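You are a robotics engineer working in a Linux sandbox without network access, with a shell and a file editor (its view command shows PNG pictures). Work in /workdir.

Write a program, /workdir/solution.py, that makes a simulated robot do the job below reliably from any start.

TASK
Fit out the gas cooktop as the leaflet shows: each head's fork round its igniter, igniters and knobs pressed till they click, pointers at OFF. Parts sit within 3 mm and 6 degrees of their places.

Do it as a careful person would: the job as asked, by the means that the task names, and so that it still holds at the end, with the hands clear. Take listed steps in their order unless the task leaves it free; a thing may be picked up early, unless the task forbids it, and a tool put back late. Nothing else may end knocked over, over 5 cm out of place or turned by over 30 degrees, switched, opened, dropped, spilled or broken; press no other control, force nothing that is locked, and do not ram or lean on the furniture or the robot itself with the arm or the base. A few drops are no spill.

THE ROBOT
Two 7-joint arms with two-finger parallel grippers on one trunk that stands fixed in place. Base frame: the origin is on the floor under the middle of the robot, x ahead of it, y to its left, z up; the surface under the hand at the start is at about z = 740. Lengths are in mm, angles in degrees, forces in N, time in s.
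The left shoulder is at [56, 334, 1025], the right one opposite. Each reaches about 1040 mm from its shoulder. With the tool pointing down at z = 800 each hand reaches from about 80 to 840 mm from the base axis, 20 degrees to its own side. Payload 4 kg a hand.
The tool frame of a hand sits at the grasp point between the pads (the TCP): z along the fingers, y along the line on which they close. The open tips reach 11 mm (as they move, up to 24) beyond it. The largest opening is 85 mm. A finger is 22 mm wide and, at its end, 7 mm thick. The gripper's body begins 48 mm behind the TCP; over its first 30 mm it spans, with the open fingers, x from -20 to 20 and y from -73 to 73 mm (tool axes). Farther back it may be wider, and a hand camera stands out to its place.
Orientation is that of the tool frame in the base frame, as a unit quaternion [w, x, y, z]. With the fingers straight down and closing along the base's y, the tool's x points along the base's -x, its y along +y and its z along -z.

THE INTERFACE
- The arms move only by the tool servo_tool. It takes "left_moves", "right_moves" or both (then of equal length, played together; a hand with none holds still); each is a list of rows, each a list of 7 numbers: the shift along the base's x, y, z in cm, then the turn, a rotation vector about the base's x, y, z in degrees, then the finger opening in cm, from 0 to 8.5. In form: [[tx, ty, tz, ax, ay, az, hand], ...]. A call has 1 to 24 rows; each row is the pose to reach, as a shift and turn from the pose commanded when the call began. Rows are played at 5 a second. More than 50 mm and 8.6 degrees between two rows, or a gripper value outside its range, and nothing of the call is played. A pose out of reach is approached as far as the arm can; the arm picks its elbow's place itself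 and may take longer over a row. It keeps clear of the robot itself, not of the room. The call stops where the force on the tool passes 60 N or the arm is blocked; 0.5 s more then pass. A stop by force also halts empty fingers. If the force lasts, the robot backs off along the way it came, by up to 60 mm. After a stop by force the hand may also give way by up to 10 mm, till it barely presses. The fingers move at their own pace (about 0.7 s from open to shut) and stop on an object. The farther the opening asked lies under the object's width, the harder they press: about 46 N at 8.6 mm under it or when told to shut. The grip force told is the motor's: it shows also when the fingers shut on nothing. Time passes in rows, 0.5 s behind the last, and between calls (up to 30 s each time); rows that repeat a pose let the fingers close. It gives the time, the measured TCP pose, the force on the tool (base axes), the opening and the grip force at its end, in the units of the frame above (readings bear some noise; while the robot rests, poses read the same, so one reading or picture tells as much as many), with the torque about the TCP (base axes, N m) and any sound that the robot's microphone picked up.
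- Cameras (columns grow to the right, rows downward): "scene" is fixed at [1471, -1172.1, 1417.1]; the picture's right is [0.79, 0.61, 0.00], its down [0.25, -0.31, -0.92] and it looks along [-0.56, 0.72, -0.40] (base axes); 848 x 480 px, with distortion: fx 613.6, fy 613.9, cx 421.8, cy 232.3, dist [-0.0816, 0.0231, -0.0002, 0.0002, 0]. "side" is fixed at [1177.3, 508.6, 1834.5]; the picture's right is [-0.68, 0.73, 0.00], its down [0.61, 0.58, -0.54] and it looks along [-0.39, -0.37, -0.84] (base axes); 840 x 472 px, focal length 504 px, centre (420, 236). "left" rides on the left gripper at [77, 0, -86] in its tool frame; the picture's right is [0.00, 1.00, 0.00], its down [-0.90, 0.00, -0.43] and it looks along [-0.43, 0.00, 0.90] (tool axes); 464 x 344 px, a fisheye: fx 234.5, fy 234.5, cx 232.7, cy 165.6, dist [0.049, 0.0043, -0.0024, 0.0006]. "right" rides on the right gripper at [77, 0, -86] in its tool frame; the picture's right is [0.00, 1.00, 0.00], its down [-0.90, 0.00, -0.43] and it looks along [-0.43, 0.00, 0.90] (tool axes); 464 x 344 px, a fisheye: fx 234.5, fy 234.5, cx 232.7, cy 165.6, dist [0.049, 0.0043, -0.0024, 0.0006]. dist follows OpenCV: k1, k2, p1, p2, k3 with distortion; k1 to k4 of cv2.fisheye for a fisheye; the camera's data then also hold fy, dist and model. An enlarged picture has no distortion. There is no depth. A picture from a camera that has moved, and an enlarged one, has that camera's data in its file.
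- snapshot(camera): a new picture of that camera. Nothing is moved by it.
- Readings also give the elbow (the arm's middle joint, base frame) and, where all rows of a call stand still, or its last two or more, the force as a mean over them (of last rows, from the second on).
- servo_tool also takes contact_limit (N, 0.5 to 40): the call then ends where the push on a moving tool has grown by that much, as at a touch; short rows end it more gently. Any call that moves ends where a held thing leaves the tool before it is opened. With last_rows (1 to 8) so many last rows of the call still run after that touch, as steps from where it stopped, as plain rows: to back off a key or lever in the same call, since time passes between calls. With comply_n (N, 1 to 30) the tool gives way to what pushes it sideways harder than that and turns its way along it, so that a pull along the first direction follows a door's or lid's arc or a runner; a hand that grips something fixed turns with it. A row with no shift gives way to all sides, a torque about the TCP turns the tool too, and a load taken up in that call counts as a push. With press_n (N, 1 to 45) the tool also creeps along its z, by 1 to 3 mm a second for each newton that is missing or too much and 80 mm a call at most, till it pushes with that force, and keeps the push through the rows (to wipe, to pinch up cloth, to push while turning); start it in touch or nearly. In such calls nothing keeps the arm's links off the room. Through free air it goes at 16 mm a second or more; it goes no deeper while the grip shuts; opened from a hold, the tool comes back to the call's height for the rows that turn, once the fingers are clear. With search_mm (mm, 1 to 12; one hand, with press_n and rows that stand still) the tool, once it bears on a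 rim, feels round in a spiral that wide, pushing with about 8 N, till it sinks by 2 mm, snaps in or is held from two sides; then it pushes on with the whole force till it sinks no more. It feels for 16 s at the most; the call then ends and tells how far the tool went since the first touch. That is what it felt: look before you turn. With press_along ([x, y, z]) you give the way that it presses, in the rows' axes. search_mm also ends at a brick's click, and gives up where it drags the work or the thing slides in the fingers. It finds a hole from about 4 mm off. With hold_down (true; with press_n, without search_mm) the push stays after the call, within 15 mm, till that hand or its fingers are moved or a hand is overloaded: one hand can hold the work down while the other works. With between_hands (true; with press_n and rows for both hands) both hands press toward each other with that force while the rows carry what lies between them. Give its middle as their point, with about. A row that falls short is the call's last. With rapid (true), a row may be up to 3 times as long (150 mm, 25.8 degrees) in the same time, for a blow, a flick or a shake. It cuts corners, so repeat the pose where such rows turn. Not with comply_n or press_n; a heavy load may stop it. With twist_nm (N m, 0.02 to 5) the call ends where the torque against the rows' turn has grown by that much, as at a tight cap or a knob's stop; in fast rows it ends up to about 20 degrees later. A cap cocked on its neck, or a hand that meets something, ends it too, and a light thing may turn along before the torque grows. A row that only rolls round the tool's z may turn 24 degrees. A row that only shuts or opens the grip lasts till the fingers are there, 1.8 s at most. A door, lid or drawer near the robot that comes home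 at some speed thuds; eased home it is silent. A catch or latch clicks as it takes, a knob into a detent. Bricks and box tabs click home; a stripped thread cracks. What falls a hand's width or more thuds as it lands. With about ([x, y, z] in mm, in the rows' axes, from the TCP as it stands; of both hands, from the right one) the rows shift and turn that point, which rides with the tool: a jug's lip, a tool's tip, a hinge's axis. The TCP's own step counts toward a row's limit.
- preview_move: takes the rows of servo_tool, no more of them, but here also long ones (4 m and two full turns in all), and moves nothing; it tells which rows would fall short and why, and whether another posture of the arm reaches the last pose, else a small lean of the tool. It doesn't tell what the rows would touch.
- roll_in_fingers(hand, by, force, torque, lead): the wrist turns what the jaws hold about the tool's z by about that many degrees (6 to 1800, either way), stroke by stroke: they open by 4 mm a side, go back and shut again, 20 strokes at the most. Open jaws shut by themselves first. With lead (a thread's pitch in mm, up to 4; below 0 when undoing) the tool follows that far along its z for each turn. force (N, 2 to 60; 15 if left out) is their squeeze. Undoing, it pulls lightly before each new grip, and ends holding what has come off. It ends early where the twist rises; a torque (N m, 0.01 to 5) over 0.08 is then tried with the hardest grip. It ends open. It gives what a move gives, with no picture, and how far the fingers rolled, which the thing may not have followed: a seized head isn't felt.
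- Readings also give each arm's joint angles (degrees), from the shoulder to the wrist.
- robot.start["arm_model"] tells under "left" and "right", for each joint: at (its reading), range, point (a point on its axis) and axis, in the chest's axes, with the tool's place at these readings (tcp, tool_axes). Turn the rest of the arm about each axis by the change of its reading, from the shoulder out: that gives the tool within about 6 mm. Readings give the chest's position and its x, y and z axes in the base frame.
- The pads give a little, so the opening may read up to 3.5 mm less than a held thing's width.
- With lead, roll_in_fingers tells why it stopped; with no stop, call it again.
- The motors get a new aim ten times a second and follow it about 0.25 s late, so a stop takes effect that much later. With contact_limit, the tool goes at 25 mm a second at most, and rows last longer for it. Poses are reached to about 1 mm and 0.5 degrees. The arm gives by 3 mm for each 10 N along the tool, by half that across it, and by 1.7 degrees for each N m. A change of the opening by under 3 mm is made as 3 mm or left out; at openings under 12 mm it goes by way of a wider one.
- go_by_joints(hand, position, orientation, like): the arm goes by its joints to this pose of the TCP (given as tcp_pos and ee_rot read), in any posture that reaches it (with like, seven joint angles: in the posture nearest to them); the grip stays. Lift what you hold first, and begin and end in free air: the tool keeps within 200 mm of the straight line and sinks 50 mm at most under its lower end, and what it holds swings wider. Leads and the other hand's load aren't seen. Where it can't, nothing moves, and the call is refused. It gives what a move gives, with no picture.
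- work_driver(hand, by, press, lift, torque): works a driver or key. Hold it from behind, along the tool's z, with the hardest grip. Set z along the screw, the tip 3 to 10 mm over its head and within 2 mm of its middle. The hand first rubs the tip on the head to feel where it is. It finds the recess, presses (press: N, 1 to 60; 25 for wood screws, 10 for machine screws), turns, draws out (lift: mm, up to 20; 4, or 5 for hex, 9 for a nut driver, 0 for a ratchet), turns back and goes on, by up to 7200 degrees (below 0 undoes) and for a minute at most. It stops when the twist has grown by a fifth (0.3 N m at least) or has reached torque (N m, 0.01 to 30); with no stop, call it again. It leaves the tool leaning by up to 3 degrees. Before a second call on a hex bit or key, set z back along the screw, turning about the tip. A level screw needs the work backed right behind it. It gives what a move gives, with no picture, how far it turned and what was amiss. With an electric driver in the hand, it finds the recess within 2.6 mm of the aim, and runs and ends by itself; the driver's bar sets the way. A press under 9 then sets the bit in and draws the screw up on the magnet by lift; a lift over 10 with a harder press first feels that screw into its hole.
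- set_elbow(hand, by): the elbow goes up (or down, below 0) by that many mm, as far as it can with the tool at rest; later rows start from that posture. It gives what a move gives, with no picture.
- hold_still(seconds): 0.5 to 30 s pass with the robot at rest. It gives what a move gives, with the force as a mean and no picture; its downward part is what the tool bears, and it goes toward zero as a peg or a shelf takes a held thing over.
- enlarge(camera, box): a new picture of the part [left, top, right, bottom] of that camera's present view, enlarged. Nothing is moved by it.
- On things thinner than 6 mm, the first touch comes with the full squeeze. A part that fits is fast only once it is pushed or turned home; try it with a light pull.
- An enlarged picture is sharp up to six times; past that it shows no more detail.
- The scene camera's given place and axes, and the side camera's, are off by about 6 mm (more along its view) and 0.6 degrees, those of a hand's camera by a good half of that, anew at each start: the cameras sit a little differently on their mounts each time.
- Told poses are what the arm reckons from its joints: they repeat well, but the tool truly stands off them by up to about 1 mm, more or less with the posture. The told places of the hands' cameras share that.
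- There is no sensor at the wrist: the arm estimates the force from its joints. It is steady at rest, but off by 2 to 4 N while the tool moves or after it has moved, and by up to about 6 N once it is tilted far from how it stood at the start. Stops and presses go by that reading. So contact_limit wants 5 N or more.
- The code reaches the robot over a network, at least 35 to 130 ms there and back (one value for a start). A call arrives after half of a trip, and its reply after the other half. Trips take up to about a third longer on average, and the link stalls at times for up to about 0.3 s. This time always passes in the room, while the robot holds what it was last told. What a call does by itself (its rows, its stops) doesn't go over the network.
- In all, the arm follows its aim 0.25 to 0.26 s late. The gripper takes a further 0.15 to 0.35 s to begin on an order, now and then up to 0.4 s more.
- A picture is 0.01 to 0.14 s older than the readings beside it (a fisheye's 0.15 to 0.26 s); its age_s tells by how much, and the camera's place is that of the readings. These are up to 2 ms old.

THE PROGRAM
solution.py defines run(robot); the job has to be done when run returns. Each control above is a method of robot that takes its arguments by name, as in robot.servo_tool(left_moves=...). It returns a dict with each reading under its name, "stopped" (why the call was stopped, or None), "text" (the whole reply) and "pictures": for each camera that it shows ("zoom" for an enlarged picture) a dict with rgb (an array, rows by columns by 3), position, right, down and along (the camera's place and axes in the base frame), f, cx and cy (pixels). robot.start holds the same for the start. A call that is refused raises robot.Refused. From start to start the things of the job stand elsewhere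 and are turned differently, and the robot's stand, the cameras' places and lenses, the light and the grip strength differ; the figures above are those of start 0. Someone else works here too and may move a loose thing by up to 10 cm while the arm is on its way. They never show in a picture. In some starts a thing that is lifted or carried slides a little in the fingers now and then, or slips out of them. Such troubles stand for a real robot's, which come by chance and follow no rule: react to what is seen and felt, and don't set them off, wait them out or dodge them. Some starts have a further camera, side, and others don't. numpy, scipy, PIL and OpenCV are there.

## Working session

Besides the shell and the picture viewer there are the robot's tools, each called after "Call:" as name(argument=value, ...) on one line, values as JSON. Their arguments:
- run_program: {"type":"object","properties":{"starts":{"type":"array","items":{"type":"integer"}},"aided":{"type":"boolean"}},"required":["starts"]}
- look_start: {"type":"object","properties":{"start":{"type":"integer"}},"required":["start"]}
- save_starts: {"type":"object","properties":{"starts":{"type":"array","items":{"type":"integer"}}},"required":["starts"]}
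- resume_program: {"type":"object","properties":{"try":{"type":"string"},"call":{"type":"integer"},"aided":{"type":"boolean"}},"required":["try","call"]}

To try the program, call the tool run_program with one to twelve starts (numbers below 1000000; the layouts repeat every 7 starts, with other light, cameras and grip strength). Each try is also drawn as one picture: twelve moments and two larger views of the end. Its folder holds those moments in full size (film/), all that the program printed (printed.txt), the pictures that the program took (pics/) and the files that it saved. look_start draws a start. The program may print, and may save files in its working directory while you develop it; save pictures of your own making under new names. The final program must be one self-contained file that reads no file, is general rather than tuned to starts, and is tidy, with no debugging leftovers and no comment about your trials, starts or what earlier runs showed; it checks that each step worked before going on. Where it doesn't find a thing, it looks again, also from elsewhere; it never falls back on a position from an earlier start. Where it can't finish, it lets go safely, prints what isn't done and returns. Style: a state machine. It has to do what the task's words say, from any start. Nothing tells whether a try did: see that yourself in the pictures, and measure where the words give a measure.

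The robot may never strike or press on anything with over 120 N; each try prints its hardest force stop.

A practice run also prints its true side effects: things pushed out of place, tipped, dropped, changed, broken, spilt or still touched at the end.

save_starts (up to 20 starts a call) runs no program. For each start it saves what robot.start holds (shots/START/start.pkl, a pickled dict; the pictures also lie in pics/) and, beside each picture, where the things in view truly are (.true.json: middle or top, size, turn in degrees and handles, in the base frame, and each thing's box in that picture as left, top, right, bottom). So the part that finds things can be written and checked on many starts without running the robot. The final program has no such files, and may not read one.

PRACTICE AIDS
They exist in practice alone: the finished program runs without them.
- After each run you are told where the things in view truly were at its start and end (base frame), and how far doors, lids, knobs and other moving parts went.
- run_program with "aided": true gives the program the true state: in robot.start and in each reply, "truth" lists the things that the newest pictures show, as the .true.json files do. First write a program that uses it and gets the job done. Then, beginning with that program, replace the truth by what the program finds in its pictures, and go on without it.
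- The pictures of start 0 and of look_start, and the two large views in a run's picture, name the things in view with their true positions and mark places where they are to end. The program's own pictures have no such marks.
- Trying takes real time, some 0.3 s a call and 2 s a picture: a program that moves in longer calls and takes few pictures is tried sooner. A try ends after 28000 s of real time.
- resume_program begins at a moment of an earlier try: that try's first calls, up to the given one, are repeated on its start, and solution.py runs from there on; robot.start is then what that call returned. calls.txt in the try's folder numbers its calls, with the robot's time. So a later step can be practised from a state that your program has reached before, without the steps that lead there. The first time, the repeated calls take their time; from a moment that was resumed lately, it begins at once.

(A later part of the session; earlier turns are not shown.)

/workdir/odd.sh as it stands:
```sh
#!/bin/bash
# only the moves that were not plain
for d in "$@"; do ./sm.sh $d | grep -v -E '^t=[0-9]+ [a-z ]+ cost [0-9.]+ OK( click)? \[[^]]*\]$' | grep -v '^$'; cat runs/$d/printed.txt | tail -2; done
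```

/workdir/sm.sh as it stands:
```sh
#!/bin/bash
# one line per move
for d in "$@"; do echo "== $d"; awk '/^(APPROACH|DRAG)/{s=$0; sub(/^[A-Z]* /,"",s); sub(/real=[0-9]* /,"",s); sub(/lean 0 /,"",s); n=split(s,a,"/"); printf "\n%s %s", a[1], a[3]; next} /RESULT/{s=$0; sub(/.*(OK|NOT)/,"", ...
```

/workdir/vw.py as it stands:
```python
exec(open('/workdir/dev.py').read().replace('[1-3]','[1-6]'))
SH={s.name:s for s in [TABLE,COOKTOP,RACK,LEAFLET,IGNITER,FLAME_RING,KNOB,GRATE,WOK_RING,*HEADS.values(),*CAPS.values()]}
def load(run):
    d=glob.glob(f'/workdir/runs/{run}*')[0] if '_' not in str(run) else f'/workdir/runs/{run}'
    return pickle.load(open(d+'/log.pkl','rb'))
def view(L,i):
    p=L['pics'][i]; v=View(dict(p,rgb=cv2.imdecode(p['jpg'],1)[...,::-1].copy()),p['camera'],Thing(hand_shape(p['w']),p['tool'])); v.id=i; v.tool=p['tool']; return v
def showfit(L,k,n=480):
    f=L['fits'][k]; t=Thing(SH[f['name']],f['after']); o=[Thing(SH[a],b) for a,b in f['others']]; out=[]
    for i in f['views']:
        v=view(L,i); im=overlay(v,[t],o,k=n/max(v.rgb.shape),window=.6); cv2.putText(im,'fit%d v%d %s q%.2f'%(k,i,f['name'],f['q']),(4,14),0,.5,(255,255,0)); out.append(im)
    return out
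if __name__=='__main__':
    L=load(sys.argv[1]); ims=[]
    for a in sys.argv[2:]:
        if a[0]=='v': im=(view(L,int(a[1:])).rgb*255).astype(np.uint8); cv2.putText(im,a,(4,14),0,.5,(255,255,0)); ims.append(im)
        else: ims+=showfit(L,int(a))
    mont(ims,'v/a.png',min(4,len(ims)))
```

Call:
run_program(starts=[106,107,108,109,110,111,112,113,114,115,116,117])

```text
start 106: the program ran to its end; ended at 739 s after 479 calls; force stops 0; side effects: none; picture: runs/023_start106/film.png
truly, at the start (base frame, mm): gas cooktop middle [655.0, 12.0, 772.0], turned 90.0 degrees; large burner head middle [805.0, -306.0, 746.0], turned 78.0 degrees; large burner cap middle [412.0, -279.0, 746.0], turned 80.0 degrees; pan grate middle [769.0, -488.0, 766.0], turned 79.0 degrees; medium burner head middle [682.0, -275.0, 746.0], turned 87.0 degrees; medium burner cap middle [608.0, 322.0, 746.0], turned 74.0 degrees; pan grate middle [478.0, -460.0, 766.0], turned 98.0 degrees; small burner head middle [581.0, -260.0, 746.0], turned 95.0 degrees; small burner cap middle [514.0, 290.0, 746.0], turned 106.0 degrees; pan grate middle [450.0, 458.0, 766.0], turned 90.0 degrees; flame ring middle [693.0, 380.0, 747.0], turned 97.0 degrees; wok ring middle [664.0, 495.0, 752.0], turned 85.0 degrees; igniter middle [785.0, 275.0, 763.0], turned 90.0 degrees; burner knob middle [909.0, 331.0, 752.0], turned 88.0 degrees; igniter middle [740.0, 275.0, 763.0], turned 90.0 degrees; burner knob middle [786.0, 337.0, 752.0], turned 92.0 degrees
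truly, at the end (base frame, mm): gas cooktop middle [655.0, 12.0, 772.0], turned 90.0 degrees; large burner head middle [572.0, -92.0, 800.0], turned 90.0 degrees; large burner cap middle [582.0, -92.0, 815.0], turned 106.0 degrees; pan grate middle [581.0, -92.0, 812.0], turned 90.0 degrees; medium burner head middle [536.0, 118.0, 800.0], turned 90.0 degrees; medium burner cap middle [545.0, 118.0, 807.0], turned 49.0 degrees; pan grate middle [545.0, 117.0, 812.0], turned 90.0 degrees; small burner head middle [737.0, 118.0, 801.0], turned 86.0 degrees; small burner cap middle [746.0, 118.0, 808.0], turned 126.0 degrees; pan grate middle [746.0, 117.0, 812.0], turned 90.0 degrees; flame ring middle [581.0, -92.0, 807.0], turned 47.0 degrees; wok ring middle [581.0, -93.0, 844.0], turned 1.0 degrees; igniter middle [712.0, 117.0, 804.0], turned 76.0 degrees; burner knob middle [815.0, -95.0, 803.0], turned 90.0 degrees; igniter middle [537.0, -93.0, 804.0], turned 57.0 degrees; burner knob middle [815.0, -33.0, 803.0], turned 90.0 degrees
The cooktop is fitted out.

start 107: the program ran to its end; ended at 743 s after 465 calls; force stops 0; side effects: none; picture: runs/023_start107/film.png
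truly, at the start (base frame, mm): gas cooktop middle [666.0, -10.0, 772.0], turned 90.0 degrees; large burner head middle [783.0, -316.0, 746.0], turned 81.0 degrees; large burner cap middle [419.0, -288.0, 746.0], turned 97.0 degrees; pan grate middle [779.0, -477.0, 766.0], turned 79.0 degrees; medium burner head middle [679.0, -315.0, 746.0], turned 83.0 degrees; medium burner cap middle [631.0, 280.0, 746.0], turned 82.0 degrees; pan grate middle [478.0, -443.0, 766.0], turned 96.0 degrees; small burner head middle [564.0, -283.0, 746.0], turned 104.0 degrees; small burner cap middle [454.0, 258.0, 746.0], turned 91.0 degrees; pan grate middle [484.0, 453.0, 766.0], turned 93.0 degrees; flame ring middle [707.0, 362.0, 747.0], turned 88.0 degrees; wok ring middle [696.0, 489.0, 752.0], turned 96.0 degrees; igniter middle [785.0, 275.0, 763.0], turned 90.0 degrees; burner knob middle [914.0, 274.0, 752.0], turned 81.0 degrees; igniter middle [740.0, 275.0, 763.0], turned 90.0 degrees; burner knob middle [857.0, 432.0, 752.0], turned 88.0 degrees
truly, at the end (base frame, mm): gas cooktop middle [666.0, -10.0, 772.0], turned 90.0 degrees; large burner head middle [583.0, -115.0, 800.0], turned 90.0 degrees; large burner cap middle [592.0, -115.0, 815.0], turned 171.0 degrees; pan grate middle [592.0, -116.0, 812.0], turned 90.0 degrees; medium burner head middle [547.0, 94.0, 800.0], turned 90.0 degrees; medium burner cap middle [555.0, 94.0, 807.0], turned 76.0 degrees; pan grate middle [555.0, 95.0, 812.0], turned 90.0 degrees; small burner head middle [747.0, 95.0, 800.0], turned 90.0 degrees; small burner cap middle [756.0, 96.0, 807.0], turned 152.0 degrees; pan grate middle [755.0, 95.0, 812.0], turned 90.0 degrees; flame ring middle [592.0, -115.0, 807.0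], turned 48.0 degrees; wok ring middle [592.0, -116.0, 844.0], turned -1.0 degrees; igniter middle [517.0, 94.0, 804.0], turned 66.0 degrees; burner knob middle [826.0, -117.0, 803.0], turned 89.0 degrees; igniter middle [548.0, -116.0, 804.0], turned 50.0 degrees; burner knob middle [827.0, -179.0, 803.0], turned 90.0 degrees
The cooktop is fitted out.

start 108: the program ran to its end; ended at 1056 s after 604 calls; force stops 0; side effects: none; picture: runs/023_start108/film.png
truly, at the start (base frame, mm): gas cooktop middle [678.0, -9.0, 772.0], turned 85.0 degrees; large burner head middle [776.0, -307.0, 746.0], turned 95.0 degrees; large burner cap middle [468.0, -312.0, 746.0], turned 65.0 degrees; pan grate middle [748.0, -468.0, 766.0], turned 80.0 degrees; medium burner head middle [680.0, -287.0, 746.0], turned 91.0 degrees; medium burner cap middle [608.0, 303.0, 746.0], turned 84.0 degrees; pan grate middle [468.0, -485.0, 766.0], turned 95.0 degrees; small burner head middle [592.0, -313.0, 746.0], turned 106.0 degrees; small burner cap middle [501.0, 280.0, 746.0], turned 79.0 degrees; pan grate middle [493.0, 461.0, 766.0], turned 75.0 degrees; flame ring middle [666.0, 394.0, 747.0], turned 79.0 degrees; wok ring middle [693.0, 551.0, 752.0], turned 88.0 degrees; igniter middle [785.0, 275.0, 763.0], turned 90.0 degrees; burner knob middle [808.0, 335.0, 752.0], turned 63.0 degrees; igniter middle [740.0, 275.0, 763.0], turned 90.0 degrees; burner knob middle [884.0, 367.0, 752.0], turned 77.0 degrees
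truly, at the end (base frame, mm): gas cooktop middle [678.0, -9.0, 772.0], turned 85.0 degrees; large burner head middle [586.0, -106.0, 800.0], turned 86.0 degrees; large burner cap middle [595.0, -107.0, 815.0], turned 75.0 degrees; pan grate middle [577.0, 105.0, 812.0], turned 85.0 degrees; medium burner head middle [568.0, 106.0, 800.0], turned 85.0 degrees; medium burner cap middle [576.0, 105.0, 807.0], turned 69.0 degrees; pan grate middle [593.0, -106.0, 812.0], turned 85.0 degrees; small burner head middle [768.0, 90.0, 800.0], turned 85.0 degrees; small burner cap middle [777.0, 89.0, 807.0], turned 124.0 degrees; pan grate middle [777.0, 89.0, 812.0], turned 86.0 degrees; flame ring middle [595.0, -107.0, 807.0], turned 4.0 degrees; wok ring middle [594.0, -108.0, 844.0], turned -5.0 degrees; igniter middle [743.0, 91.0, 804.0], turned 77.0 degrees; burner knob middle [824.0, -191.0, 803.0], turned 86.0 degrees; igniter middle [539.0, 108.0, 804.0], turned 73.0 degrees; burner knob middle [834.0, -67.0, 803.0], turned 86.0 degrees
The cooktop is fitted out.

start 109: the program ran to its end; ended at 961 s after 590 calls; force stops 0; side effects: none; picture: runs/023_start109/film.png
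truly, at the start (base frame, mm): gas cooktop middle [689.0, -4.0, 772.0], turned 94.0 degrees; large burner head middle [790.0, -299.0, 746.0], turned 67.0 degrees; large burner cap middle [455.0, -300.0, 746.0], turned 90.0 degrees; pan grate middle [769.0, -465.0, 766.0], turned 84.0 degrees; medium burner head middle [678.0, -313.0, 746.0], turned 109.0 degrees; medium burner cap middle [624.0, 306.0, 746.0], turned 81.0 degrees; pan grate middle [493.0, -469.0, 766.0], turned 83.0 degrees; small burner head middle [586.0, -303.0, 746.0], turned 94.0 degrees; small burner cap middle [445.0, 297.0, 746.0], turned 78.0 degrees; pan grate middle [489.0, 478.0, 766.0], turned 96.0 degrees; flame ring middle [699.0, 395.0, 747.0], turned 86.0 degrees; wok ring middle [683.0, 542.0, 752.0], turned 104.0 degrees; igniter middle [785.0, 275.0, 763.0], turned 90.0 degrees; burner knob middle [856.0, 340.0, 752.0], turned 74.0 degrees; igniter middle [740.0, 275.0, 763.0], turned 90.0 degrees; burner knob middle [773.0, 422.0, 752.0], turned 90.0 degrees
truly, at the end (base frame, mm): gas cooktop middle [689.0, -4.0, 772.0], turned 94.0 degrees; large burner head middle [613.0, -115.0, 800.0], turned 93.0 degrees; large burner cap middle [622.0, -115.0, 815.0], turned 99.0 degrees; pan grate middle [622.0, -114.0, 812.0], turned 94.0 degrees; medium burner head middle [562.0, 91.0, 800.0], turned 94.0 degrees; medium burner cap middle [571.0, 92.0, 807.0], turned 69.0 degrees; pan grate middle [572.0, 93.0, 812.0], turned 94.0 degrees; small burner head middle [762.0, 106.0, 800.0], turned 94.0 degrees; small burner cap middle [770.0, 107.0, 807.0], turned 131.0 degrees; pan grate middle [771.0, 107.0, 812.0], turned 94.0 degrees; flame ring middle [622.0, -115.0, 807.0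], turned 45.0 degrees; wok ring middle [623.0, -114.0, 844.0], turned 3.0 degrees; igniter middle [738.0, 104.0, 804.0], turned 76.0 degrees; burner knob middle [856.0, -100.0, 803.0], turned 93.0 degrees; igniter middle [579.0, -118.0, 804.0], turned 56.0 degrees; burner knob middle [852.0, -39.0, 803.0], turned 92.0 degrees
The cooktop is fitted out.

start 110: the program ran to its end; ended at 810 s after 512 calls; force stops 0; side effects: none; picture: runs/023_start110/film.png
truly, at the start (base frame, mm): gas cooktop middle [689.0, -13.0, 772.0], turned 89.0 degrees; large burner head middle [825.0, -297.0, 746.0], turned 103.0 degrees; large burner cap middle [510.0, -312.0, 746.0], turned 92.0 degrees; pan grate middle [737.0, -451.0, 766.0], turned 86.0 degrees; medium burner head middle [692.0, -293.0, 746.0], turned 59.0 degrees; medium burner cap middle [611.0, 289.0, 746.0], turned 81.0 degrees; pan grate middle [509.0, -492.0, 766.0], turned 90.0 degrees; small burner head middle [595.0, -304.0, 746.0], turned 93.0 degrees; small burner cap middle [500.0, 277.0, 746.0], turned 105.0 degrees; pan grate middle [506.0, 469.0, 766.0], turned 123.0 degrees; flame ring middle [691.0, 398.0, 747.0], turned 102.0 degrees; wok ring middle [705.0, 530.0, 752.0], turned 90.0 degrees; igniter middle [785.0, 275.0, 763.0], turned 90.0 degrees; burner knob middle [869.0, 291.0, 752.0], turned 89.0 degrees; igniter middle [740.0, 275.0, 763.0], turned 90.0 degrees; burner knob middle [774.0, 344.0, 752.0], turned 84.0 degrees
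truly, at the end (base frame, mm): gas cooktop middle [689.0, -13.0, 772.0], turned 89.0 degrees; large burner head middle [604.0, -117.0, 800.0], turned 90.0 degrees; large burner cap middle [613.0, -117.0, 815.0], turned 106.0 degrees; pan grate middle [580.0, 94.0, 812.0], turned 89.0 degrees; medium burner head middle [572.0, 94.0, 800.0], turned 89.0 degrees; medium burner cap middle [581.0, 93.0, 807.0], turned 65.0 degrees; pan grate middle [612.0, -117.0, 812.0], turned 89.0 degrees; small burner head middle [772.0, 91.0, 800.0], turned 89.0 degrees; small burner cap middle [781.0, 90.0, 807.0], turned 144.0 degrees; pan grate middle [781.0, 90.0, 812.0], turned 89.0 degrees; flame ring middle [612.0, -117.0, 807.0], turned 67.0 degrees; wok ring middle [613.0, -117.0, 844.0], turned 0.0 degrees; igniter middle [747.0, 91.0, 804.0], turned 76.0 degrees; burner knob middle [848.0, -62.0, 803.0], turned 89.0 degrees; igniter middle [569.0, -117.0, 804.0], turned 56.0 degrees; burner knob middle [847.0, -124.0, 803.0], turned 88.0 degrees
The cooktop is fitted out.

start 111: the program ran to its end; ended at 817 s after 500 calls; force stops 0; side effects: none; picture: runs/023_start111/film.png
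truly, at the start (base frame, mm): gas cooktop middle [692.0, -5.0, 772.0], turned 94.0 degrees; large burner head middle [781.0, -295.0, 746.0], turned 84.0 degrees; large burner cap middle [481.0, -295.0, 746.0], turned 101.0 degrees; pan grate middle [764.0, -466.0, 766.0], turned 69.0 degrees; medium burner head middle [683.0, -290.0, 746.0], turned 81.0 degrees; medium burner cap middle [639.0, 282.0, 746.0], turned 98.0 degrees; pan grate middle [466.0, -464.0, 766.0], turned 71.0 degrees; small burner head middle [583.0, -281.0, 746.0], turned 95.0 degrees; small burner cap middle [563.0, 305.0, 746.0], turned 73.0 degrees; pan grate middle [513.0, 445.0, 766.0], turned 93.0 degrees; flame ring middle [682.0, 372.0, 747.0], turned 62.0 degrees; wok ring middle [698.0, 537.0, 752.0], turned 90.0 degrees; igniter middle [785.0, 275.0, 763.0], turned 90.0 degrees; burner knob middle [896.0, 294.0, 752.0], turned 77.0 degrees; igniter middle [740.0, 275.0, 763.0], turned 90.0 degrees; burner knob middle [768.0, 405.0, 752.0], turned 119.0 degrees
truly, at the end (base frame, mm): gas cooktop middle [692.0, -5.0, 772.0], turned 94.0 degrees; large burner head middle [616.0, -115.0, 800.0], turned 94.0 degrees; large burner cap middle [625.0, -114.0, 815.0], turned 95.0 degrees; pan grate middle [625.0, -115.0, 812.0], turned 94.0 degrees; medium burner head middle [567.0, 92.0, 800.0], turned 93.0 degrees; medium burner cap middle [576.0, 92.0, 807.0], turned 103.0 degrees; pan grate middle [574.0, 92.0, 812.0], turned 94.0 degrees; small burner head middle [766.0, 106.0, 800.0], turned 93.0 degrees; small burner cap middle [775.0, 107.0, 807.0], turned 102.0 degrees; pan grate middle [775.0, 106.0, 812.0], turned 94.0 degrees; flame ring middle [625.0, -114.0, 807.0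], turned 21.0 degrees; wok ring middle [625.0, -114.0, 844.0], turned 5.0 degrees; igniter middle [741.0, 104.0, 804.0], turned 80.0 degrees; burner knob middle [855.0, -39.0, 803.0], turned 94.0 degrees; igniter middle [582.0, -118.0, 804.0], turned 56.0 degrees; burner knob middle [863.0, -163.0, 803.0], turned 94.0 degrees
The cooktop is fitted out.

start 112: the program ran to its end; ended at 832 s after 493 calls; force stops 0; side effects: none; picture: runs/023_start112/film.png
truly, at the start (base frame, mm): gas cooktop middle [657.0, -15.0, 772.0], turned 88.0 degrees; large burner head middle [782.0, -295.0, 746.0], turned 94.0 degrees; large burner cap middle [490.0, -304.0, 746.0], turned 82.0 degrees; pan grate middle [820.0, -466.0, 766.0], turned 65.0 degrees; medium burner head middle [683.0, -296.0, 746.0], turned 101.0 degrees; medium burner cap middle [635.0, 284.0, 746.0], turned 75.0 degrees; pan grate middle [552.0, -503.0, 766.0], turned 100.0 degrees; small burner head middle [577.0, -328.0, 746.0], turned 95.0 degrees; small burner cap middle [484.0, 268.0, 746.0], turned 57.0 degrees; pan grate middle [510.0, 477.0, 766.0], turned 102.0 degrees; flame ring middle [725.0, 337.0, 747.0], turned 86.0 degrees; wok ring middle [696.0, 563.0, 752.0], turned 89.0 degrees; igniter middle [785.0, 275.0, 763.0], turned 90.0 degrees; burner knob middle [868.0, 309.0, 752.0], turned 93.0 degrees; igniter middle [740.0, 275.0, 763.0], turned 90.0 degrees; burner knob middle [903.0, 394.0, 752.0], turned 86.0 degrees
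truly, at the end (base frame, mm): gas cooktop middle [657.0, -15.0, 772.0], turned 88.0 degrees; large burner head middle [570.0, -117.0, 800.0], turned 88.0 degrees; large burner cap middle [579.0, -117.0, 815.0], turned 76.0 degrees; pan grate middle [579.0, -117.0, 812.0], turned 88.0 degrees; medium burner head middle [541.0, 94.0, 800.0], turned 88.0 degrees; medium burner cap middle [549.0, 94.0, 807.0], turned 47.0 degrees; pan grate middle [549.0, 94.0, 812.0], turned 88.0 degrees; small burner head middle [741.0, 88.0, 801.0], turned 86.0 degrees; small burner cap middle [750.0, 89.0, 808.0], turned 101.0 degrees; pan grate middle [750.0, 86.0, 812.0], turned 88.0 degrees; flame ring middle [579.0, -117.0, 807.0], turned -5.0 degrees; wok ring middle [580.0, -118.0, 844.0], turned -1.0 degrees; igniter middle [717.0, 88.0, 804.0], turned 75.0 degrees; burner knob middle [815.0, -66.0, 803.0], turned 89.0 degrees; igniter middle [512.0, 94.0, 804.0], turned 70.0 degrees; burner knob middle [813.0, -128.0, 803.0], turned 88.0 degrees
The cooktop is fitted out.

start 113: the program ran to its end; ended at 696 s after 451 calls; force stops 0; side effects: none; picture: runs/023_start113/film.png
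truly, at the start (base frame, mm): gas cooktop middle [655.0, 12.0, 772.0], turned 90.0 degrees; large burner head middle [805.0, -306.0, 746.0], turned 78.0 degrees; large burner cap middle [412.0, -279.0, 746.0], turned 80.0 degrees; pan grate middle [769.0, -488.0, 766.0], turned 79.0 degrees; medium burner head middle [682.0, -275.0, 746.0], turned 87.0 degrees; medium burner cap middle [608.0, 322.0, 746.0], turned 74.0 degrees; pan grate middle [478.0, -460.0, 766.0], turned 98.0 degrees; small burner head middle [581.0, -260.0, 746.0], turned 95.0 degrees; small burner cap middle [514.0, 290.0, 746.0], turned 106.0 degrees; pan grate middle [450.0, 458.0, 766.0], turned 90.0 degrees; flame ring middle [693.0, 380.0, 747.0], turned 97.0 degrees; wok ring middle [664.0, 495.0, 752.0], turned 85.0 degrees; igniter middle [785.0, 275.0, 763.0], turned 90.0 degrees; burner knob middle [909.0, 331.0, 752.0], turned 88.0 degrees; igniter middle [740.0, 275.0, 763.0], turned 90.0 degrees; burner knob middle [786.0, 337.0, 752.0], turned 92.0 degrees
truly, at the end (base frame, mm): gas cooktop middle [655.0, 12.0, 772.0], turned 90.0 degrees; large burner head middle [572.0, -92.0, 800.0], turned 91.0 degrees; large burner cap middle [580.0, -92.0, 815.0], turned 54.0 degrees; pan grate middle [581.0, -92.0, 812.0], turned 90.0 degrees; medium burner head middle [537.0, 117.0, 800.0], turned 90.0 degrees; medium burner cap middle [546.0, 117.0, 807.0], turned 54.0 degrees; pan grate middle [545.0, 118.0, 812.0], turned 90.0 degrees; small burner head middle [737.0, 118.0, 800.0], turned 90.0 degrees; small burner cap middle [746.0, 118.0, 807.0], turned 131.0 degrees; pan grate middle [746.0, 117.0, 812.0], turned 90.0 degrees; flame ring middle [580.0, -92.0, 807.0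], turned 47.0 degrees; wok ring middle [581.0, -92.0, 844.0], turned 0.0 degrees; igniter middle [507.0, 117.0, 804.0], turned 71.0 degrees; burner knob middle [815.0, -95.0, 803.0], turned 90.0 degrees; igniter middle [537.0, -93.0, 804.0], turned 57.0 degrees; burner knob middle [815.0, -157.0, 803.0], turned 90.0 degrees
The cooktop is fitted out.

start 114: the program ran to its end; ended at 1177 s after 647 calls; force stops 0; side effects: none; picture: runs/023_start114/film.png
truly, at the start (base frame, mm): gas cooktop middle [666.0, -10.0, 772.0], turned 90.0 degrees; large burner head middle [783.0, -316.0, 746.0], turned 81.0 degrees; large burner cap middle [419.0, -288.0, 746.0], turned 97.0 degrees; pan grate middle [779.0, -477.0, 766.0], turned 79.0 degrees; medium burner head middle [679.0, -315.0, 746.0], turned 83.0 degrees; medium burner cap middle [631.0, 280.0, 746.0], turned 82.0 degrees; pan grate middle [478.0, -443.0, 766.0], turned 96.0 degrees; small burner head middle [564.0, -283.0, 746.0], turned 104.0 degrees; small burner cap middle [454.0, 258.0, 746.0], turned 91.0 degrees; pan grate middle [484.0, 453.0, 766.0], turned 93.0 degrees; flame ring middle [707.0, 362.0, 747.0], turned 88.0 degrees; wok ring middle [696.0, 489.0, 752.0], turned 96.0 degrees; igniter middle [785.0, 275.0, 763.0], turned 90.0 degrees; burner knob middle [914.0, 274.0, 752.0], turned 81.0 degrees; igniter middle [740.0, 275.0, 763.0], turned 90.0 degrees; burner knob middle [857.0, 432.0, 752.0], turned 88.0 degrees
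truly, at the end (base frame, mm): gas cooktop middle [666.0, -10.0, 772.0], turned 90.0 degrees; large burner head middle [583.0, -115.0, 800.0], turned 90.0 degrees; large burner cap middle [591.0, -116.0, 815.0], turned 54.0 degrees; pan grate middle [591.0, -115.0, 812.0], turned 91.0 degrees; medium burner head middle [547.0, 94.0, 800.0], turned 90.0 degrees; medium burner cap middle [555.0, 94.0, 807.0], turned -122.0 degrees; pan grate middle [555.0, 95.0, 812.0], turned 90.0 degrees; small burner head middle [747.0, 95.0, 800.0], turned 90.0 degrees; small burner cap middle [756.0, 95.0, 807.0], turned 152.0 degrees; pan grate middle [755.0, 95.0, 812.0], turned 90.0 degrees; flame ring middle [591.0, -116.0, 807.0], turned 44.0 degrees; wok ring middle [591.0, -116.0, 844.0], turned 0.0 degrees; igniter middle [722.0, 95.0, 804.0], turned 77.0 degrees; burner knob middle [826.0, -117.0, 803.0], turned 91.0 degrees; igniter middle [548.0, -116.0, 804.0], turned 52.0 degrees; burner knob middle [827.0, -179.0, 803.0], turned 91.0 degrees
The cooktop is fitted out.

start 115: the program ran to its end; ended at 816 s after 500 calls; force stops 0; side effects: none; picture: runs/023_start115/film.png
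truly, at the start (base frame, mm): gas cooktop middle [678.0, -9.0, 772.0], turned 85.0 degrees; large burner head middle [776.0, -307.0, 746.0], turned 95.0 degrees; large burner cap middle [468.0, -312.0, 746.0], turned 65.0 degrees; pan grate middle [748.0, -468.0, 766.0], turned 80.0 degrees; medium burner head middle [680.0, -287.0, 746.0], turned 91.0 degrees; medium burner cap middle [608.0, 303.0, 746.0], turned 84.0 degrees; pan grate middle [468.0, -485.0, 766.0], turned 95.0 degrees; small burner head middle [592.0, -313.0, 746.0], turned 106.0 degrees; small burner cap middle [501.0, 280.0, 746.0], turned 79.0 degrees; pan grate middle [493.0, 461.0, 766.0], turned 75.0 degrees; flame ring middle [666.0, 394.0, 747.0], turned 79.0 degrees; wok ring middle [693.0, 551.0, 752.0], turned 88.0 degrees; igniter middle [785.0, 275.0, 763.0], turned 90.0 degrees; burner knob middle [808.0, 335.0, 752.0], turned 63.0 degrees; igniter middle [740.0, 275.0, 763.0], turned 90.0 degrees; burner knob middle [884.0, 367.0, 752.0], turned 77.0 degrees
truly, at the end (base frame, mm): gas cooktop middle [678.0, -9.0, 772.0], turned 85.0 degrees; large burner head middle [586.0, -107.0, 800.0], turned 86.0 degrees; large burner cap middle [594.0, -107.0, 815.0], turned 95.0 degrees; pan grate middle [577.0, 106.0, 812.0], turned 85.0 degrees; medium burner head middle [568.0, 105.0, 800.0], turned 85.0 degrees; medium burner cap middle [577.0, 104.0, 807.0], turned 59.0 degrees; pan grate middle [594.0, -107.0, 812.0], turned 85.0 degrees; small burner head middle [768.0, 89.0, 800.0], turned 85.0 degrees; small burner cap middle [776.0, 88.0, 807.0], turned 119.0 degrees; pan grate middle [777.0, 89.0, 812.0], turned 85.0 degrees; flame ring middle [594.0, -108.0, 807.0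], turned 40.0 degrees; wok ring middle [593.0, -109.0, 844.0], turned -4.0 degrees; igniter middle [743.0, 91.0, 804.0], turned 76.0 degrees; burner knob middle [824.0, -191.0, 803.0], turned 85.0 degrees; igniter middle [552.0, -104.0, 804.0], turned 56.0 degrees; burner knob middle [834.0, -67.0, 803.0], turned 84.0 degrees
The cooktop is fitted out.

start 116: the program ran to its end; ended at 1253 s after 484 calls; force stops 0; side effects: none; picture: runs/023_start116/film.png
truly, at the start (base frame, mm): gas cooktop middle [689.0, -4.0, 772.0], turned 94.0 degrees; large burner head middle [790.0, -299.0, 746.0], turned 67.0 degrees; large burner cap middle [455.0, -300.0, 746.0], turned 90.0 degrees; pan grate middle [769.0, -465.0, 766.0], turned 84.0 degrees; medium burner head middle [678.0, -313.0, 746.0], turned 109.0 degrees; medium burner cap middle [624.0, 306.0, 746.0], turned 81.0 degrees; pan grate middle [493.0, -469.0, 766.0], turned 83.0 degrees; small burner head middle [586.0, -303.0, 746.0], turned 94.0 degrees; small burner cap middle [445.0, 297.0, 746.0], turned 78.0 degrees; pan grate middle [489.0, 478.0, 766.0], turned 96.0 degrees; flame ring middle [699.0, 395.0, 747.0], turned 86.0 degrees; wok ring middle [683.0, 542.0, 752.0], turned 104.0 degrees; igniter middle [785.0, 275.0, 763.0], turned 90.0 degrees; burner knob middle [856.0, 340.0, 752.0], turned 74.0 degrees; igniter middle [740.0, 275.0, 763.0], turned 90.0 degrees; burner knob middle [773.0, 422.0, 752.0], turned 90.0 degrees
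truly, at the end (base frame, mm): gas cooktop middle [689.0, -4.0, 772.0], turned 94.0 degrees; large burner head middle [613.0, -116.0, 800.0], turned 93.0 degrees; large burner cap middle [455.0, -300.0, 746.0], turned 90.0 degrees; pan grate middle [769.0, -465.0, 766.0], turned 84.0 degrees; medium burner head middle [626.0, -302.0, 746.0], turned -92.0 degrees; medium burner cap middle [624.0, 306.0, 746.0], turned 81.0 degrees; pan grate middle [493.0, -469.0, 766.0], turned 83.0 degrees; small burner head middle [763.0, 106.0, 800.0], turned 94.0 degrees; small burner cap middle [445.0, 297.0, 746.0], turned 78.0 degrees; pan grate middle [489.0, 478.0, 766.0], turned 96.0 degrees; flame ring middle [699.0, 395.0, 747.0], turned 86.0 degrees; wok ring middle [683.0, 542.0, 752.0], turned 104.0 degrees; igniter middle [738.0, 104.0, 804.0], turned 76.0 degrees; burner knob middle [856.0, 340.0, 752.0], turned 74.0 degrees; igniter middle [579.0, -118.0, 804.0], turned 56.0 degrees; burner knob middle [773.0, 422.0, 752.0], turned 90.0 degrees
Not done: medium head, flame ring, large cap, medium cap, small cap, large knob, medium knob, small knob, large grate, medium grate, small grate, wok ring

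start 117: the program ran to its end; ended at 1161 s after 566 calls; force stops 0; side effects: none; picture: runs/023_start117/film.png
truly, at the start (base frame, mm): gas cooktop middle [689.0, -13.0, 772.0], turned 89.0 degrees; large burner head middle [825.0, -297.0, 746.0], turned 103.0 degrees; large burner cap middle [510.0, -312.0, 746.0], turned 92.0 degrees; pan grate middle [737.0, -451.0, 766.0], turned 86.0 degrees; medium burner head middle [692.0, -293.0, 746.0], turned 59.0 degrees; medium burner cap middle [611.0, 289.0, 746.0], turned 81.0 degrees; pan grate middle [509.0, -492.0, 766.0], turned 90.0 degrees; small burner head middle [595.0, -304.0, 746.0], turned 93.0 degrees; small burner cap middle [500.0, 277.0, 746.0], turned 105.0 degrees; pan grate middle [506.0, 469.0, 766.0], turned 123.0 degrees; flame ring middle [691.0, 398.0, 747.0], turned 102.0 degrees; wok ring middle [705.0, 530.0, 752.0], turned 90.0 degrees; igniter middle [785.0, 275.0, 763.0], turned 90.0 degrees; burner knob middle [869.0, 291.0, 752.0], turned 89.0 degrees; igniter middle [740.0, 275.0, 763.0], turned 90.0 degrees; burner knob middle [774.0, 344.0, 752.0], turned 84.0 degrees
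truly, at the end (base frame, mm): gas cooktop middle [689.0, -13.0, 772.0], turned 89.0 degrees; large burner head middle [604.0, -117.0, 800.0], turned 89.0 degrees; large burner cap middle [612.0, -116.0, 815.0], turned 96.0 degrees; pan grate middle [737.0, -451.0, 766.0], turned 86.0 degrees; medium burner head middle [572.0, 93.0, 801.0], turned 85.0 degrees; medium burner cap middle [581.0, 93.0, 808.0], turned 55.0 degrees; pan grate middle [509.0, -492.0, 766.0], turned 90.0 degrees; small burner head middle [772.0, 91.0, 800.0], turned 89.0 degrees; small burner cap middle [477.0, 242.0, 746.0], turned -179.0 degrees; pan grate middle [506.0, 469.0, 766.0], turned 123.0 degrees; flame ring middle [613.0, -117.0, 807.0], turned 52.0 degrees; wok ring middle [705.0, 530.0, 752.0], turned 90.0 degrees; igniter middle [747.0, 91.0, 804.0], turned 77.0 degrees; burner knob middle [869.0, 291.0, 752.0], turned 89.0 degrees; igniter middle [569.0, -117.0, 804.0], turned 55.0 degrees; burner knob middle [774.0, 344.0, 752.0], turned 84.0 degrees
Not done: small cap, large knob, medium knob, small knob, large grate, medium grate, small grate, wok ring
```

```bash
cd /workdir && ./odd.sh 023_start1{06,07,08,09,10,11,12,13,14,15,16,17} | grep -v "PUSH OK click" | cut -c1-260
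```

```text
== 023_start106
t=171 large head right cost 0.1 SLIP PUT_BACK FORGET(large) insp+
t=222 large head right lean 1 cost 0.4 OK [ 0.3 0.2 -0.2 -0.8 0. ]
REPORT t=739 real=978
The cooktop is fitted out.
== 023_start107
REPORT t=743 real=934
The cooktop is fitted out.
== 023_start108
t=173 large head right cost 0.3 SLIP heldF PUT_BACK FORGET(large) insp+
t=225 large head right lean 12 cost 8.8 OK [ 0.5 0.2 0.1 -0.3 0. ]
t=273 medium head right cost 0.3 SLIP heldF PUT_BACK FORGET(medium) insp+
t=326 medium head right lean 2 cost 0.3 OK [ 0.3 -0.2 -0. -0. 0. ]
t=403 flame ring left cost 1.6 SLIP PUT_BACK FORGET(flame) insp+
t=870 small grate left cost 0.7 heldF PUT_BACK FORGET(grate) insp+
REPORT t=1056 real=1378
The cooktop is fitted out.
== 023_start109
t=107 medium igniter left cost 0.0 probe OK click [ 0. 0. 0. -0. 0.]
t=161 small igniter left cost 0.0 probe OK click [0. 0. 0. 0. 0.]
t=234 medium head right cost 0.3 SLIP heldF PUT_BACK FORGET(medium) insp+
t=281 medium head right lean 1 cost 0.4 OK [ 0.1 0.6 -0.3 1.1 0. ]
t=326 small head right cost 2.7 SLIP heldF PUT_BACK FORGET(small) insp+
t=379 small head right lean 1 cost 2.3 OK [ 0. -0.2 -0.1 0.2 0. ]
t=705 relay left cost 6.6 NOT [-0.9 -1.1 4.1 0.1 0. ]
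t=889 wok ring left cost 0.3 NOT [ 2.2 -0.8 1.2 0.3 3.3]
t=924 wok ring right lean 3 cost 0.0 OK [ 1.4 0.4 -1.5 -0.6 0. ]
REPORT t=961 real=1238
The cooktop is fitted out.
== 023_start110
t=392 small knob left cost 2.9 FORGET(knob) insp+
REPORT t=810 real=1116
The cooktop is fitted out.
== 023_start111
t=130 medium igniter left cost 0.0 probe OK click [ 0. -0. 0. 0. 0.]
REPORT t=817 real=1072
The cooktop is fitted out.
== 023_start112
t=668 medium grate right cost 0.6 SLIP heldF PUT_BACK FORGET(grate) insp+
REPORT t=832 real=1114
The cooktop is fitted out.
== 023_start113
REPORT t=696 real=895
The cooktop is fitted out.
== 023_start114
t=311 medium cap left cost 0.9 SLIP heldF PUT_BACK FORGET(medium) insp+
t=363 drag [-14. 0. 0.] left lean 177 cost 0.0 FORGET(medium) insp+
t=428 relay left lean 178 cost 14.3 SLIP heldF PUT_BACK FORGET(medium) insp+
t=496 relay left lean 179 cost 10.3 FORGET(medium) insp+
t=595 medium cap left lean 1 cost 0.9 OK [-0.1 -0.7 -0.5 -0.2 0. ]
t=660 large cap right cost 2.5 PUT_BACK FORGET(large) insp+
t=721 large cap right lean 1 cost 1.8 OK [ 0.3 -0.9 -0.4 0. 0. ]
t=1055 wok ring left cost 0.2 SLIP heldF PUT_BACK FORGET(wok) insp+
REPORT t=1177 real=1518
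The cooktop is fitted out.
== 023_start115
REPORT t=816 real=1048
The cooktop is fitted out.
== 023_start116
t=233 medium head right cost 0.3 SLIP heldF PUT_BACK FORGET(medium) insp+
t=282 relay right lean 169 cost 20.7 FORGET(medium) insp+
t=438 drag [-14. 0. 0.] right lean 170 cost 0.0 FORGET(medium) insp+
t=490 drag [-14. 0. 0.] right lean 177 cost 0.0 FORGET(medium) insp+
t=558 drag [-14. 0. 0.] right lean 177 cost 0.0 FORGET(medium) insp+
t=633 drag [-14. 0. 0.] right lean 177 cost 0.0 FORGET(medium) insp+
t=713 drag [-14. 0. 0.] right lean 175 cost 0.2 FORGET(medium) insp+
t=787 drag [-14. 0. 0.] right lean 178 cost 0.3 FORGET(medium) insp+
t=874 drag [-14. 0. 0.] right lean 177 cost 0.3 FORGET(medium) insp+
t=963 drag [-14. 0. 0.] right lean 169 cost 0.4 FORGET(medium) insp+
t=1049 drag [-14. 0. 0.] right lean 174 cost 0.3 FORGET(medium) insp+
t=1139 drag [-14. 0. 0.] right lean 174 cost 0.4 FORGET(medium) insp+
REPORT t=1253 real=1724
Not done: medium head, flame ring, large cap, medium cap, small cap, large knob, medium knob, small knob, large grate, medium grate, small grate, wok ring
== 023_start117
t=170 large head right cost 1.2 PUT_BACK FORGET(large) insp+
t=426 small cap left cost 2.4 SLIP heldF PUT_BACK FORGET(small) insp+
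t=485 drag [ 0. 14. 0.] left lean 172 cost 0.0 FORGET(small) insp+
t=534 drag [ 0. 14. 0.] left lean 171 cost 0.3 FORGET(small) insp+
t=588 drag [ 0. 14. 0.] left lean 171 cost 0.5 FORGET(small) insp+
t=639 drag [ 0. 14. 0.] left lean 174 cost 1.3 FORGET(small) insp+
t=699 drag [ 0. 14. 0.] left lean 170 cost 1.5 FORGET(small) insp+
t=756 drag [ 0. 14. 0.] left lean 172 cost 1.6 FORGET(small) insp+
t=812 drag [ 0. 14. 0.] left lean 171 cost 3.0 FORGET(small) insp+
t=875 drag [ 0. 14. 0.] left lean 172 cost 3.5 FORGET(small) insp+
t=939 drag [ 0. 14. 0.] left lean 178 cost 5.5 FORGET(small) insp+
t=1001 drag [-14. 0. 0.] left lean 179 cost 5.3 FORGET(small) insp+
t=1072 drag [-14. 0. 0.] left lean 179 cost 0.5 FORGET(small) insp+
REPORT t=1161 real=1471
Not done: small cap, large knob, medium knob, small knob, large grate, medium grate, small grate, wok ring
```

```bash
cd /workdir && cat g.sh; . ./g.sh; g 023_start116 233 22 | cut -c1-200; echo ...; grep -E "^(APPROACH|DRAG|CHOOSE)|INSPECT|FORGET" runs/023_start116/log.txt | awk '/t=28[0-9]/{p=1} p' | cut -c1-150 | head -30
```

```text
g () 
{ 
    awk -v T="t=$2 " 'index($0,"APPROACH " T)==1{p=1} p&&/^(CHOOSE|HUNT)/{exit} p' runs/$1/log.txt | sed -e 's/ q \[[^]]*\]//' -e 's/ el \[[^]]*\]//' -e "s/\['stops so far[^]]*\]//" -e 's/the force on the tool changed.*/touch/' -e "s/'press_along': \[0, 0, -1\], //" | tr -s ' ' | cut -c1-${W:-135} | tail -${3:-14}
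}
APPROACH t=233 real=338 medium head / medium head / right lean 0 cost 0.3
 #158 236.4 r n11 [ 684.2 -312.5 832.3] h28 t10 err [ 2.5 0.3 -0.1] 0.2 F [0.7, -0.8, -0.7] w 61.3 0.0 
 fit113 medium head v[73] q0.92 [ 683.5 -311.7 738.7 109.6 0. ] 
GRASP t=236 real=343
 #160 238.4 r n6 [ 683.1 -310.7 787.7] h30 t10 err [1.3 1.9 0.6] 0.1 F [1.8, -1.9, 1.2] w 61.3 0.1 
 #161 239.8 r n4 [ 682.3 -312.1 777.1] h30 t10 err [0.5 0.5 0. ] 0.1 F [1.4, 0.4, 0.6] w 61.3 0.0 
 #162 241.2 r n4 {'contact_limit': 8} [ 681.6 -312.9 762.7] h30 t10 err [-0.2 -0.3 0.1] 0.1 F [0.4, -2.0, 0.7] w 61.3 0.0 
 #163 242.9 r n1 [ 681.6 -313.3 763.1] h30 t10 err [ 0. -0.4 0.4] 0.2 F [1.0, -0.9, -0.3] w 51.2 49.3 
 #164 245.1 r n8 [ 682. -312.6 782.2] h30 t10 err [ 0.2 0. -0.4] 0.5 F [-0.3, -1.1, -0.5] w 51.2 49.8 
 fit114 medium head v[74] q0.77 [ 684. -312.2 757.8 108.7 0.4] 
 held True [ 0.4 -2.4 0.1 -0.16 -0.02 -0.75]
CARRY t=245 real=352
 #166 246.6 r n3 [ 681.2 -312.4 842.8] h30 t10 err [1.1 1.8 1.2] 0.1 F [1.9, 0.0, 0.2] w 51.2 49.6 
 #167 248.7 r n22 [ 624.7 -170.6 852.8] h24 t10 err [ 98.6 -250.3 -20.7] 9.2 F [0.1, -1.7, -0.1] w 27.7 1.3 stopped in row 8 (right han
 held False [ 0.4 -2.4 0.1 -0.16 -0.02 -0.75]
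PUT_BACK t=249 real=358
 #168 250.5 r n1 [ 624.6 -170.2 852.9] h24 t10 err [-0.1 0.4 0.1] 0.1 F [-0.4, -1.8, -0.2] w 60.8 0.2 
 #169 252.3 r n6 [ 624.6 -170.6 923.2] h24 t10 err [ 0. -0.4 0.3] 0.0 F [1.0, -1.3, 0.2] w 60.8 0.1 
 FORGET medium head [ 629. -169. 829. 103. 1.]
...
CHOOSE_MOVE t=282 real=432
APPROACH t=282 real=436 relay / medium head / right lean 169 cost 20.7
   FORGET medium head [ 654. -301.  753.  -58.  169.]
   INSPECT1 medium head [ 653. -301.  753.] v [97, 98, 99] True [ 653.2 -300.7  751.2  106.9  169.5] 
CHOOSE_MOVE t=358 real=542
APPROACH t=358 real=549 relay / small head / right lean 0 cost 0.2
CHOOSE_MOVE t=409 real=585
APPROACH t=409 real=586 small head / small head / right lean 0 cost 1.5
CHOOSE_MOVE t=438 real=618
DRAG t=438 real=636 drag [-14.   0.   0.] / medium head / right lean 170 cost 0.0
   FORGET medium head [ 653. -301.  751.  107.  170.]
   INSPECT2 medium head [ 660. -302.  753.] v [121, 122, 123] True [ 659.1 -303.9  750.5  137.5  176.9] 
CHOOSE_MOVE t=490 real=711
DRAG t=490 real=723 drag [-14.   0.   0.] / medium head / right lean 177 cost 0.0
   FORGET medium head [ 645. -304.  751.  138.  177.]
   INSPECT3 medium head [ 646. -302.  753.] v [133, 134, 135] True [ 645.2 -304.3  750.9  140.5  176.9] 
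CHOOSE_MOVE t=558 real=803
DRAG t=558 real=815 drag [-14.   0.   0.] / medium head / right lean 177 cost 0.0
   FORGET medium head [ 645. -304.  751.  141.  177.]
   INSPECT4 medium head [ 645. -303.  753.] v [145, 146, 147] True [ 644.7 -303.9  750.6  140.9  176.8] 
CHOOSE_MOVE t=633 real=911
DRAG t=633 real=921 drag [-14.   0.   0.] / medium head / right lean 177 cost 0.0
   FORGET medium head [ 645. -304.  751.  141.  177.]
   INSPECT5 medium head [ 646. -302.  753.] v [157, 158, 159] True [ 644.9 -303.8  749.3  169.8  174.6] 
CHOOSE_MOVE t=713 real=1038
DRAG t=713 real=1047 drag [-14.   0.   0.] / medium head / right lean 175 cost 0.2
   FORGET medium head [ 645. -304.  749.  170.  175.]
   INSPECT6 medium head [ 646. -303.  753.] v [169, 170, 171] True [ 644.6 -303.2  749.6  -91.9  178.2] 
CHOOSE_MOVE t=787 real=1147
DRAG t=787 real=1156 drag [-14.   0.   0.] / medium head / right lean 178 cost 0.3
```

```bash
cd /workdir && grep -E "^(APPROACH|DRAG|CHOOSE)|INSPECT|FORGET" runs/023_start117/log.txt | awk '/t=42[0-9]/{p=1} p' | cut -c1-150 | head -24; grep -A12 "^DRAG t=485" runs/023_start117/log.txt | sed 's/ q \[.*el \[[^]]*\]//' | cut -c1-220
```

```text
CHOOSE_MOVE t=426 real=595
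APPROACH t=426 real=596 small cap / small cap / left lean 0 cost 2.4
   FORGET small cap [568. 229. 802. 101.   0.]
   INSPECT1 small cap [505. 228. 745.] v [123, 124, 125] True [506.2 225.2 751.8  35.9 171.6] 
CHOOSE_MOVE t=485 real=663
DRAG t=485 real=664 drag [ 0. 14.  0.] / small cap / left lean 172 cost 0.0
   FORGET small cap [506. 225. 752.  36. 172.]
   INSPECT2 small cap [507. 228. 745.] v [135, 136, 137] True [506.3 224.9 751.1   4.9 170.6] 
CHOOSE_MOVE t=534 real=720
DRAG t=534 real=723 drag [ 0. 14.  0.] / small cap / left lean 171 cost 0.3
   FORGET small cap [506. 225. 751.   5. 171.]
   INSPECT3 small cap [506. 228. 745.] v [147, 148, 149] True [506.  225.3 751.   28.1 170.9] 
CHOOSE_MOVE t=588 real=780
DRAG t=588 real=782 drag [ 0. 14.  0.] / small cap / left lean 171 cost 0.5
   FORGET small cap [506. 225. 751.  28. 171.]
   INSPECT4 small cap [506. 228. 745.] v [159, 160, 161] True [506.1 225.7 751.8  14.  174.4] 
CHOOSE_MOVE t=639 real=836
DRAG t=639 real=838 drag [ 0. 14.  0.] / small cap / left lean 174 cost 1.3
   FORGET small cap [506. 226. 752.  14. 174.]
   INSPECT5 small cap [506. 228. 745.] v [171, 172, 173] True [505.4 225.1 750.9  52.9 170.2] 
CHOOSE_MOVE t=699 real=910
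DRAG t=699 real=913 drag [ 0. 14.  0.] / small cap / left lean 170 cost 1.5
   FORGET small cap [505. 225. 751.  53. 170.]
   INSPECT6 small cap [506. 228. 745.] v [183, 184, 185] True [505.8 225.4 751.1  31.1 172. ] 
DRAG t=485 real=664 drag [ 0. 14.  0.] / small cap / left lean 172 cost 0.0
   #304 494.5 l n16  [490.5 235.1 822.2] h-15 t0 err [-0.8 -0.4  0.1] 0.4 F [0.2, -0.5, 0.8] w 4.5 0.1   
   #305 496.0 l n5  [490.9 235.6 797.4] h-15 t0 err [-0.4  0.1 -0.7] 0.1 F [0.5, -0.1, 0.3] w 4.5 0.0   
   #306 497.4 l n4  [492.1 235.  789.3] h-15 t0 err [ 0.8 -0.5  0.2] 0.1 F [-0.7, 0.0, 0.2] w 4.5 0.0   
   #307 499.5 l n8 {'contact_limit': 6} [491.5 236.1 776.7] h-15 t0 err [0.2 0.6 0.6] 0.1 F [0.0, 0.0, 3.2] w 4.5 0.0   
   #308 501.7 l n8  [491.2 235.6 787.8] h-15 t0 err [-0.3 -0.5 -0.9] 0.1 F [-1.1, -0.5, -0.4] w 4.5 0.1   
   #309 503.4 l n6  [491.5 236.  858.4] h-15 t0 err [0.3 0.4 0.6] 0.4 F [-0.5, 0.4, 0.5] w 4.5 0.0   
   FORGET small cap [506. 225. 752.  36. 172.]
HUNT t=503 real=674
   #310 506.4 l n8  [447.7 327.9 976.8] h0 t0 err [-0.3 -0.2 -0.7] 0.4 F [0.6, -1.0, -0.7] w 84.8 0.1   
   #315 511.1 l n19  [587.6 285.4 966.9] h-50 t0 err [-0.8 -1.   0.2] 0.4 F [-0.3, -0.5, -1.6] w 84.8 0.0   
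   HUNT2 [506. 226. 750.]
      fit129 knob v[134] q0.84 [775.3 343.8 740.6  83.3   0. ] 
```

```bash
cd /workdir && cat t41.py; python3 t41.py 023_start117 1 2; cp v/a.png v/b.png; python3 t41.py 023_start116 0 1 3
```

```text
import sys; A=sys.argv[1:]; sys.argv=['x']
exec(open('vw.py').read().split("if __name__")[0])
L=load(A[0]); ims=[]
for a in A[1:]:
    if a[0]=='h': ids=sum(L['hunts'][int(a[1:])]['views'],[])
    else: ids=L['insp'][int(a)]['views']
    for i in ids: im=(view(L,i).rgb*255).astype(np.uint8); im=cv2.resize(im,(300,int(300*im.shape[0]/im.shape[1]))); cv2.putText(im,'%s v%d'%(a,i),(4,14),0,.5,(255,255,0)); ims.append(im)
mont(ims,'v/a.png',4)
```

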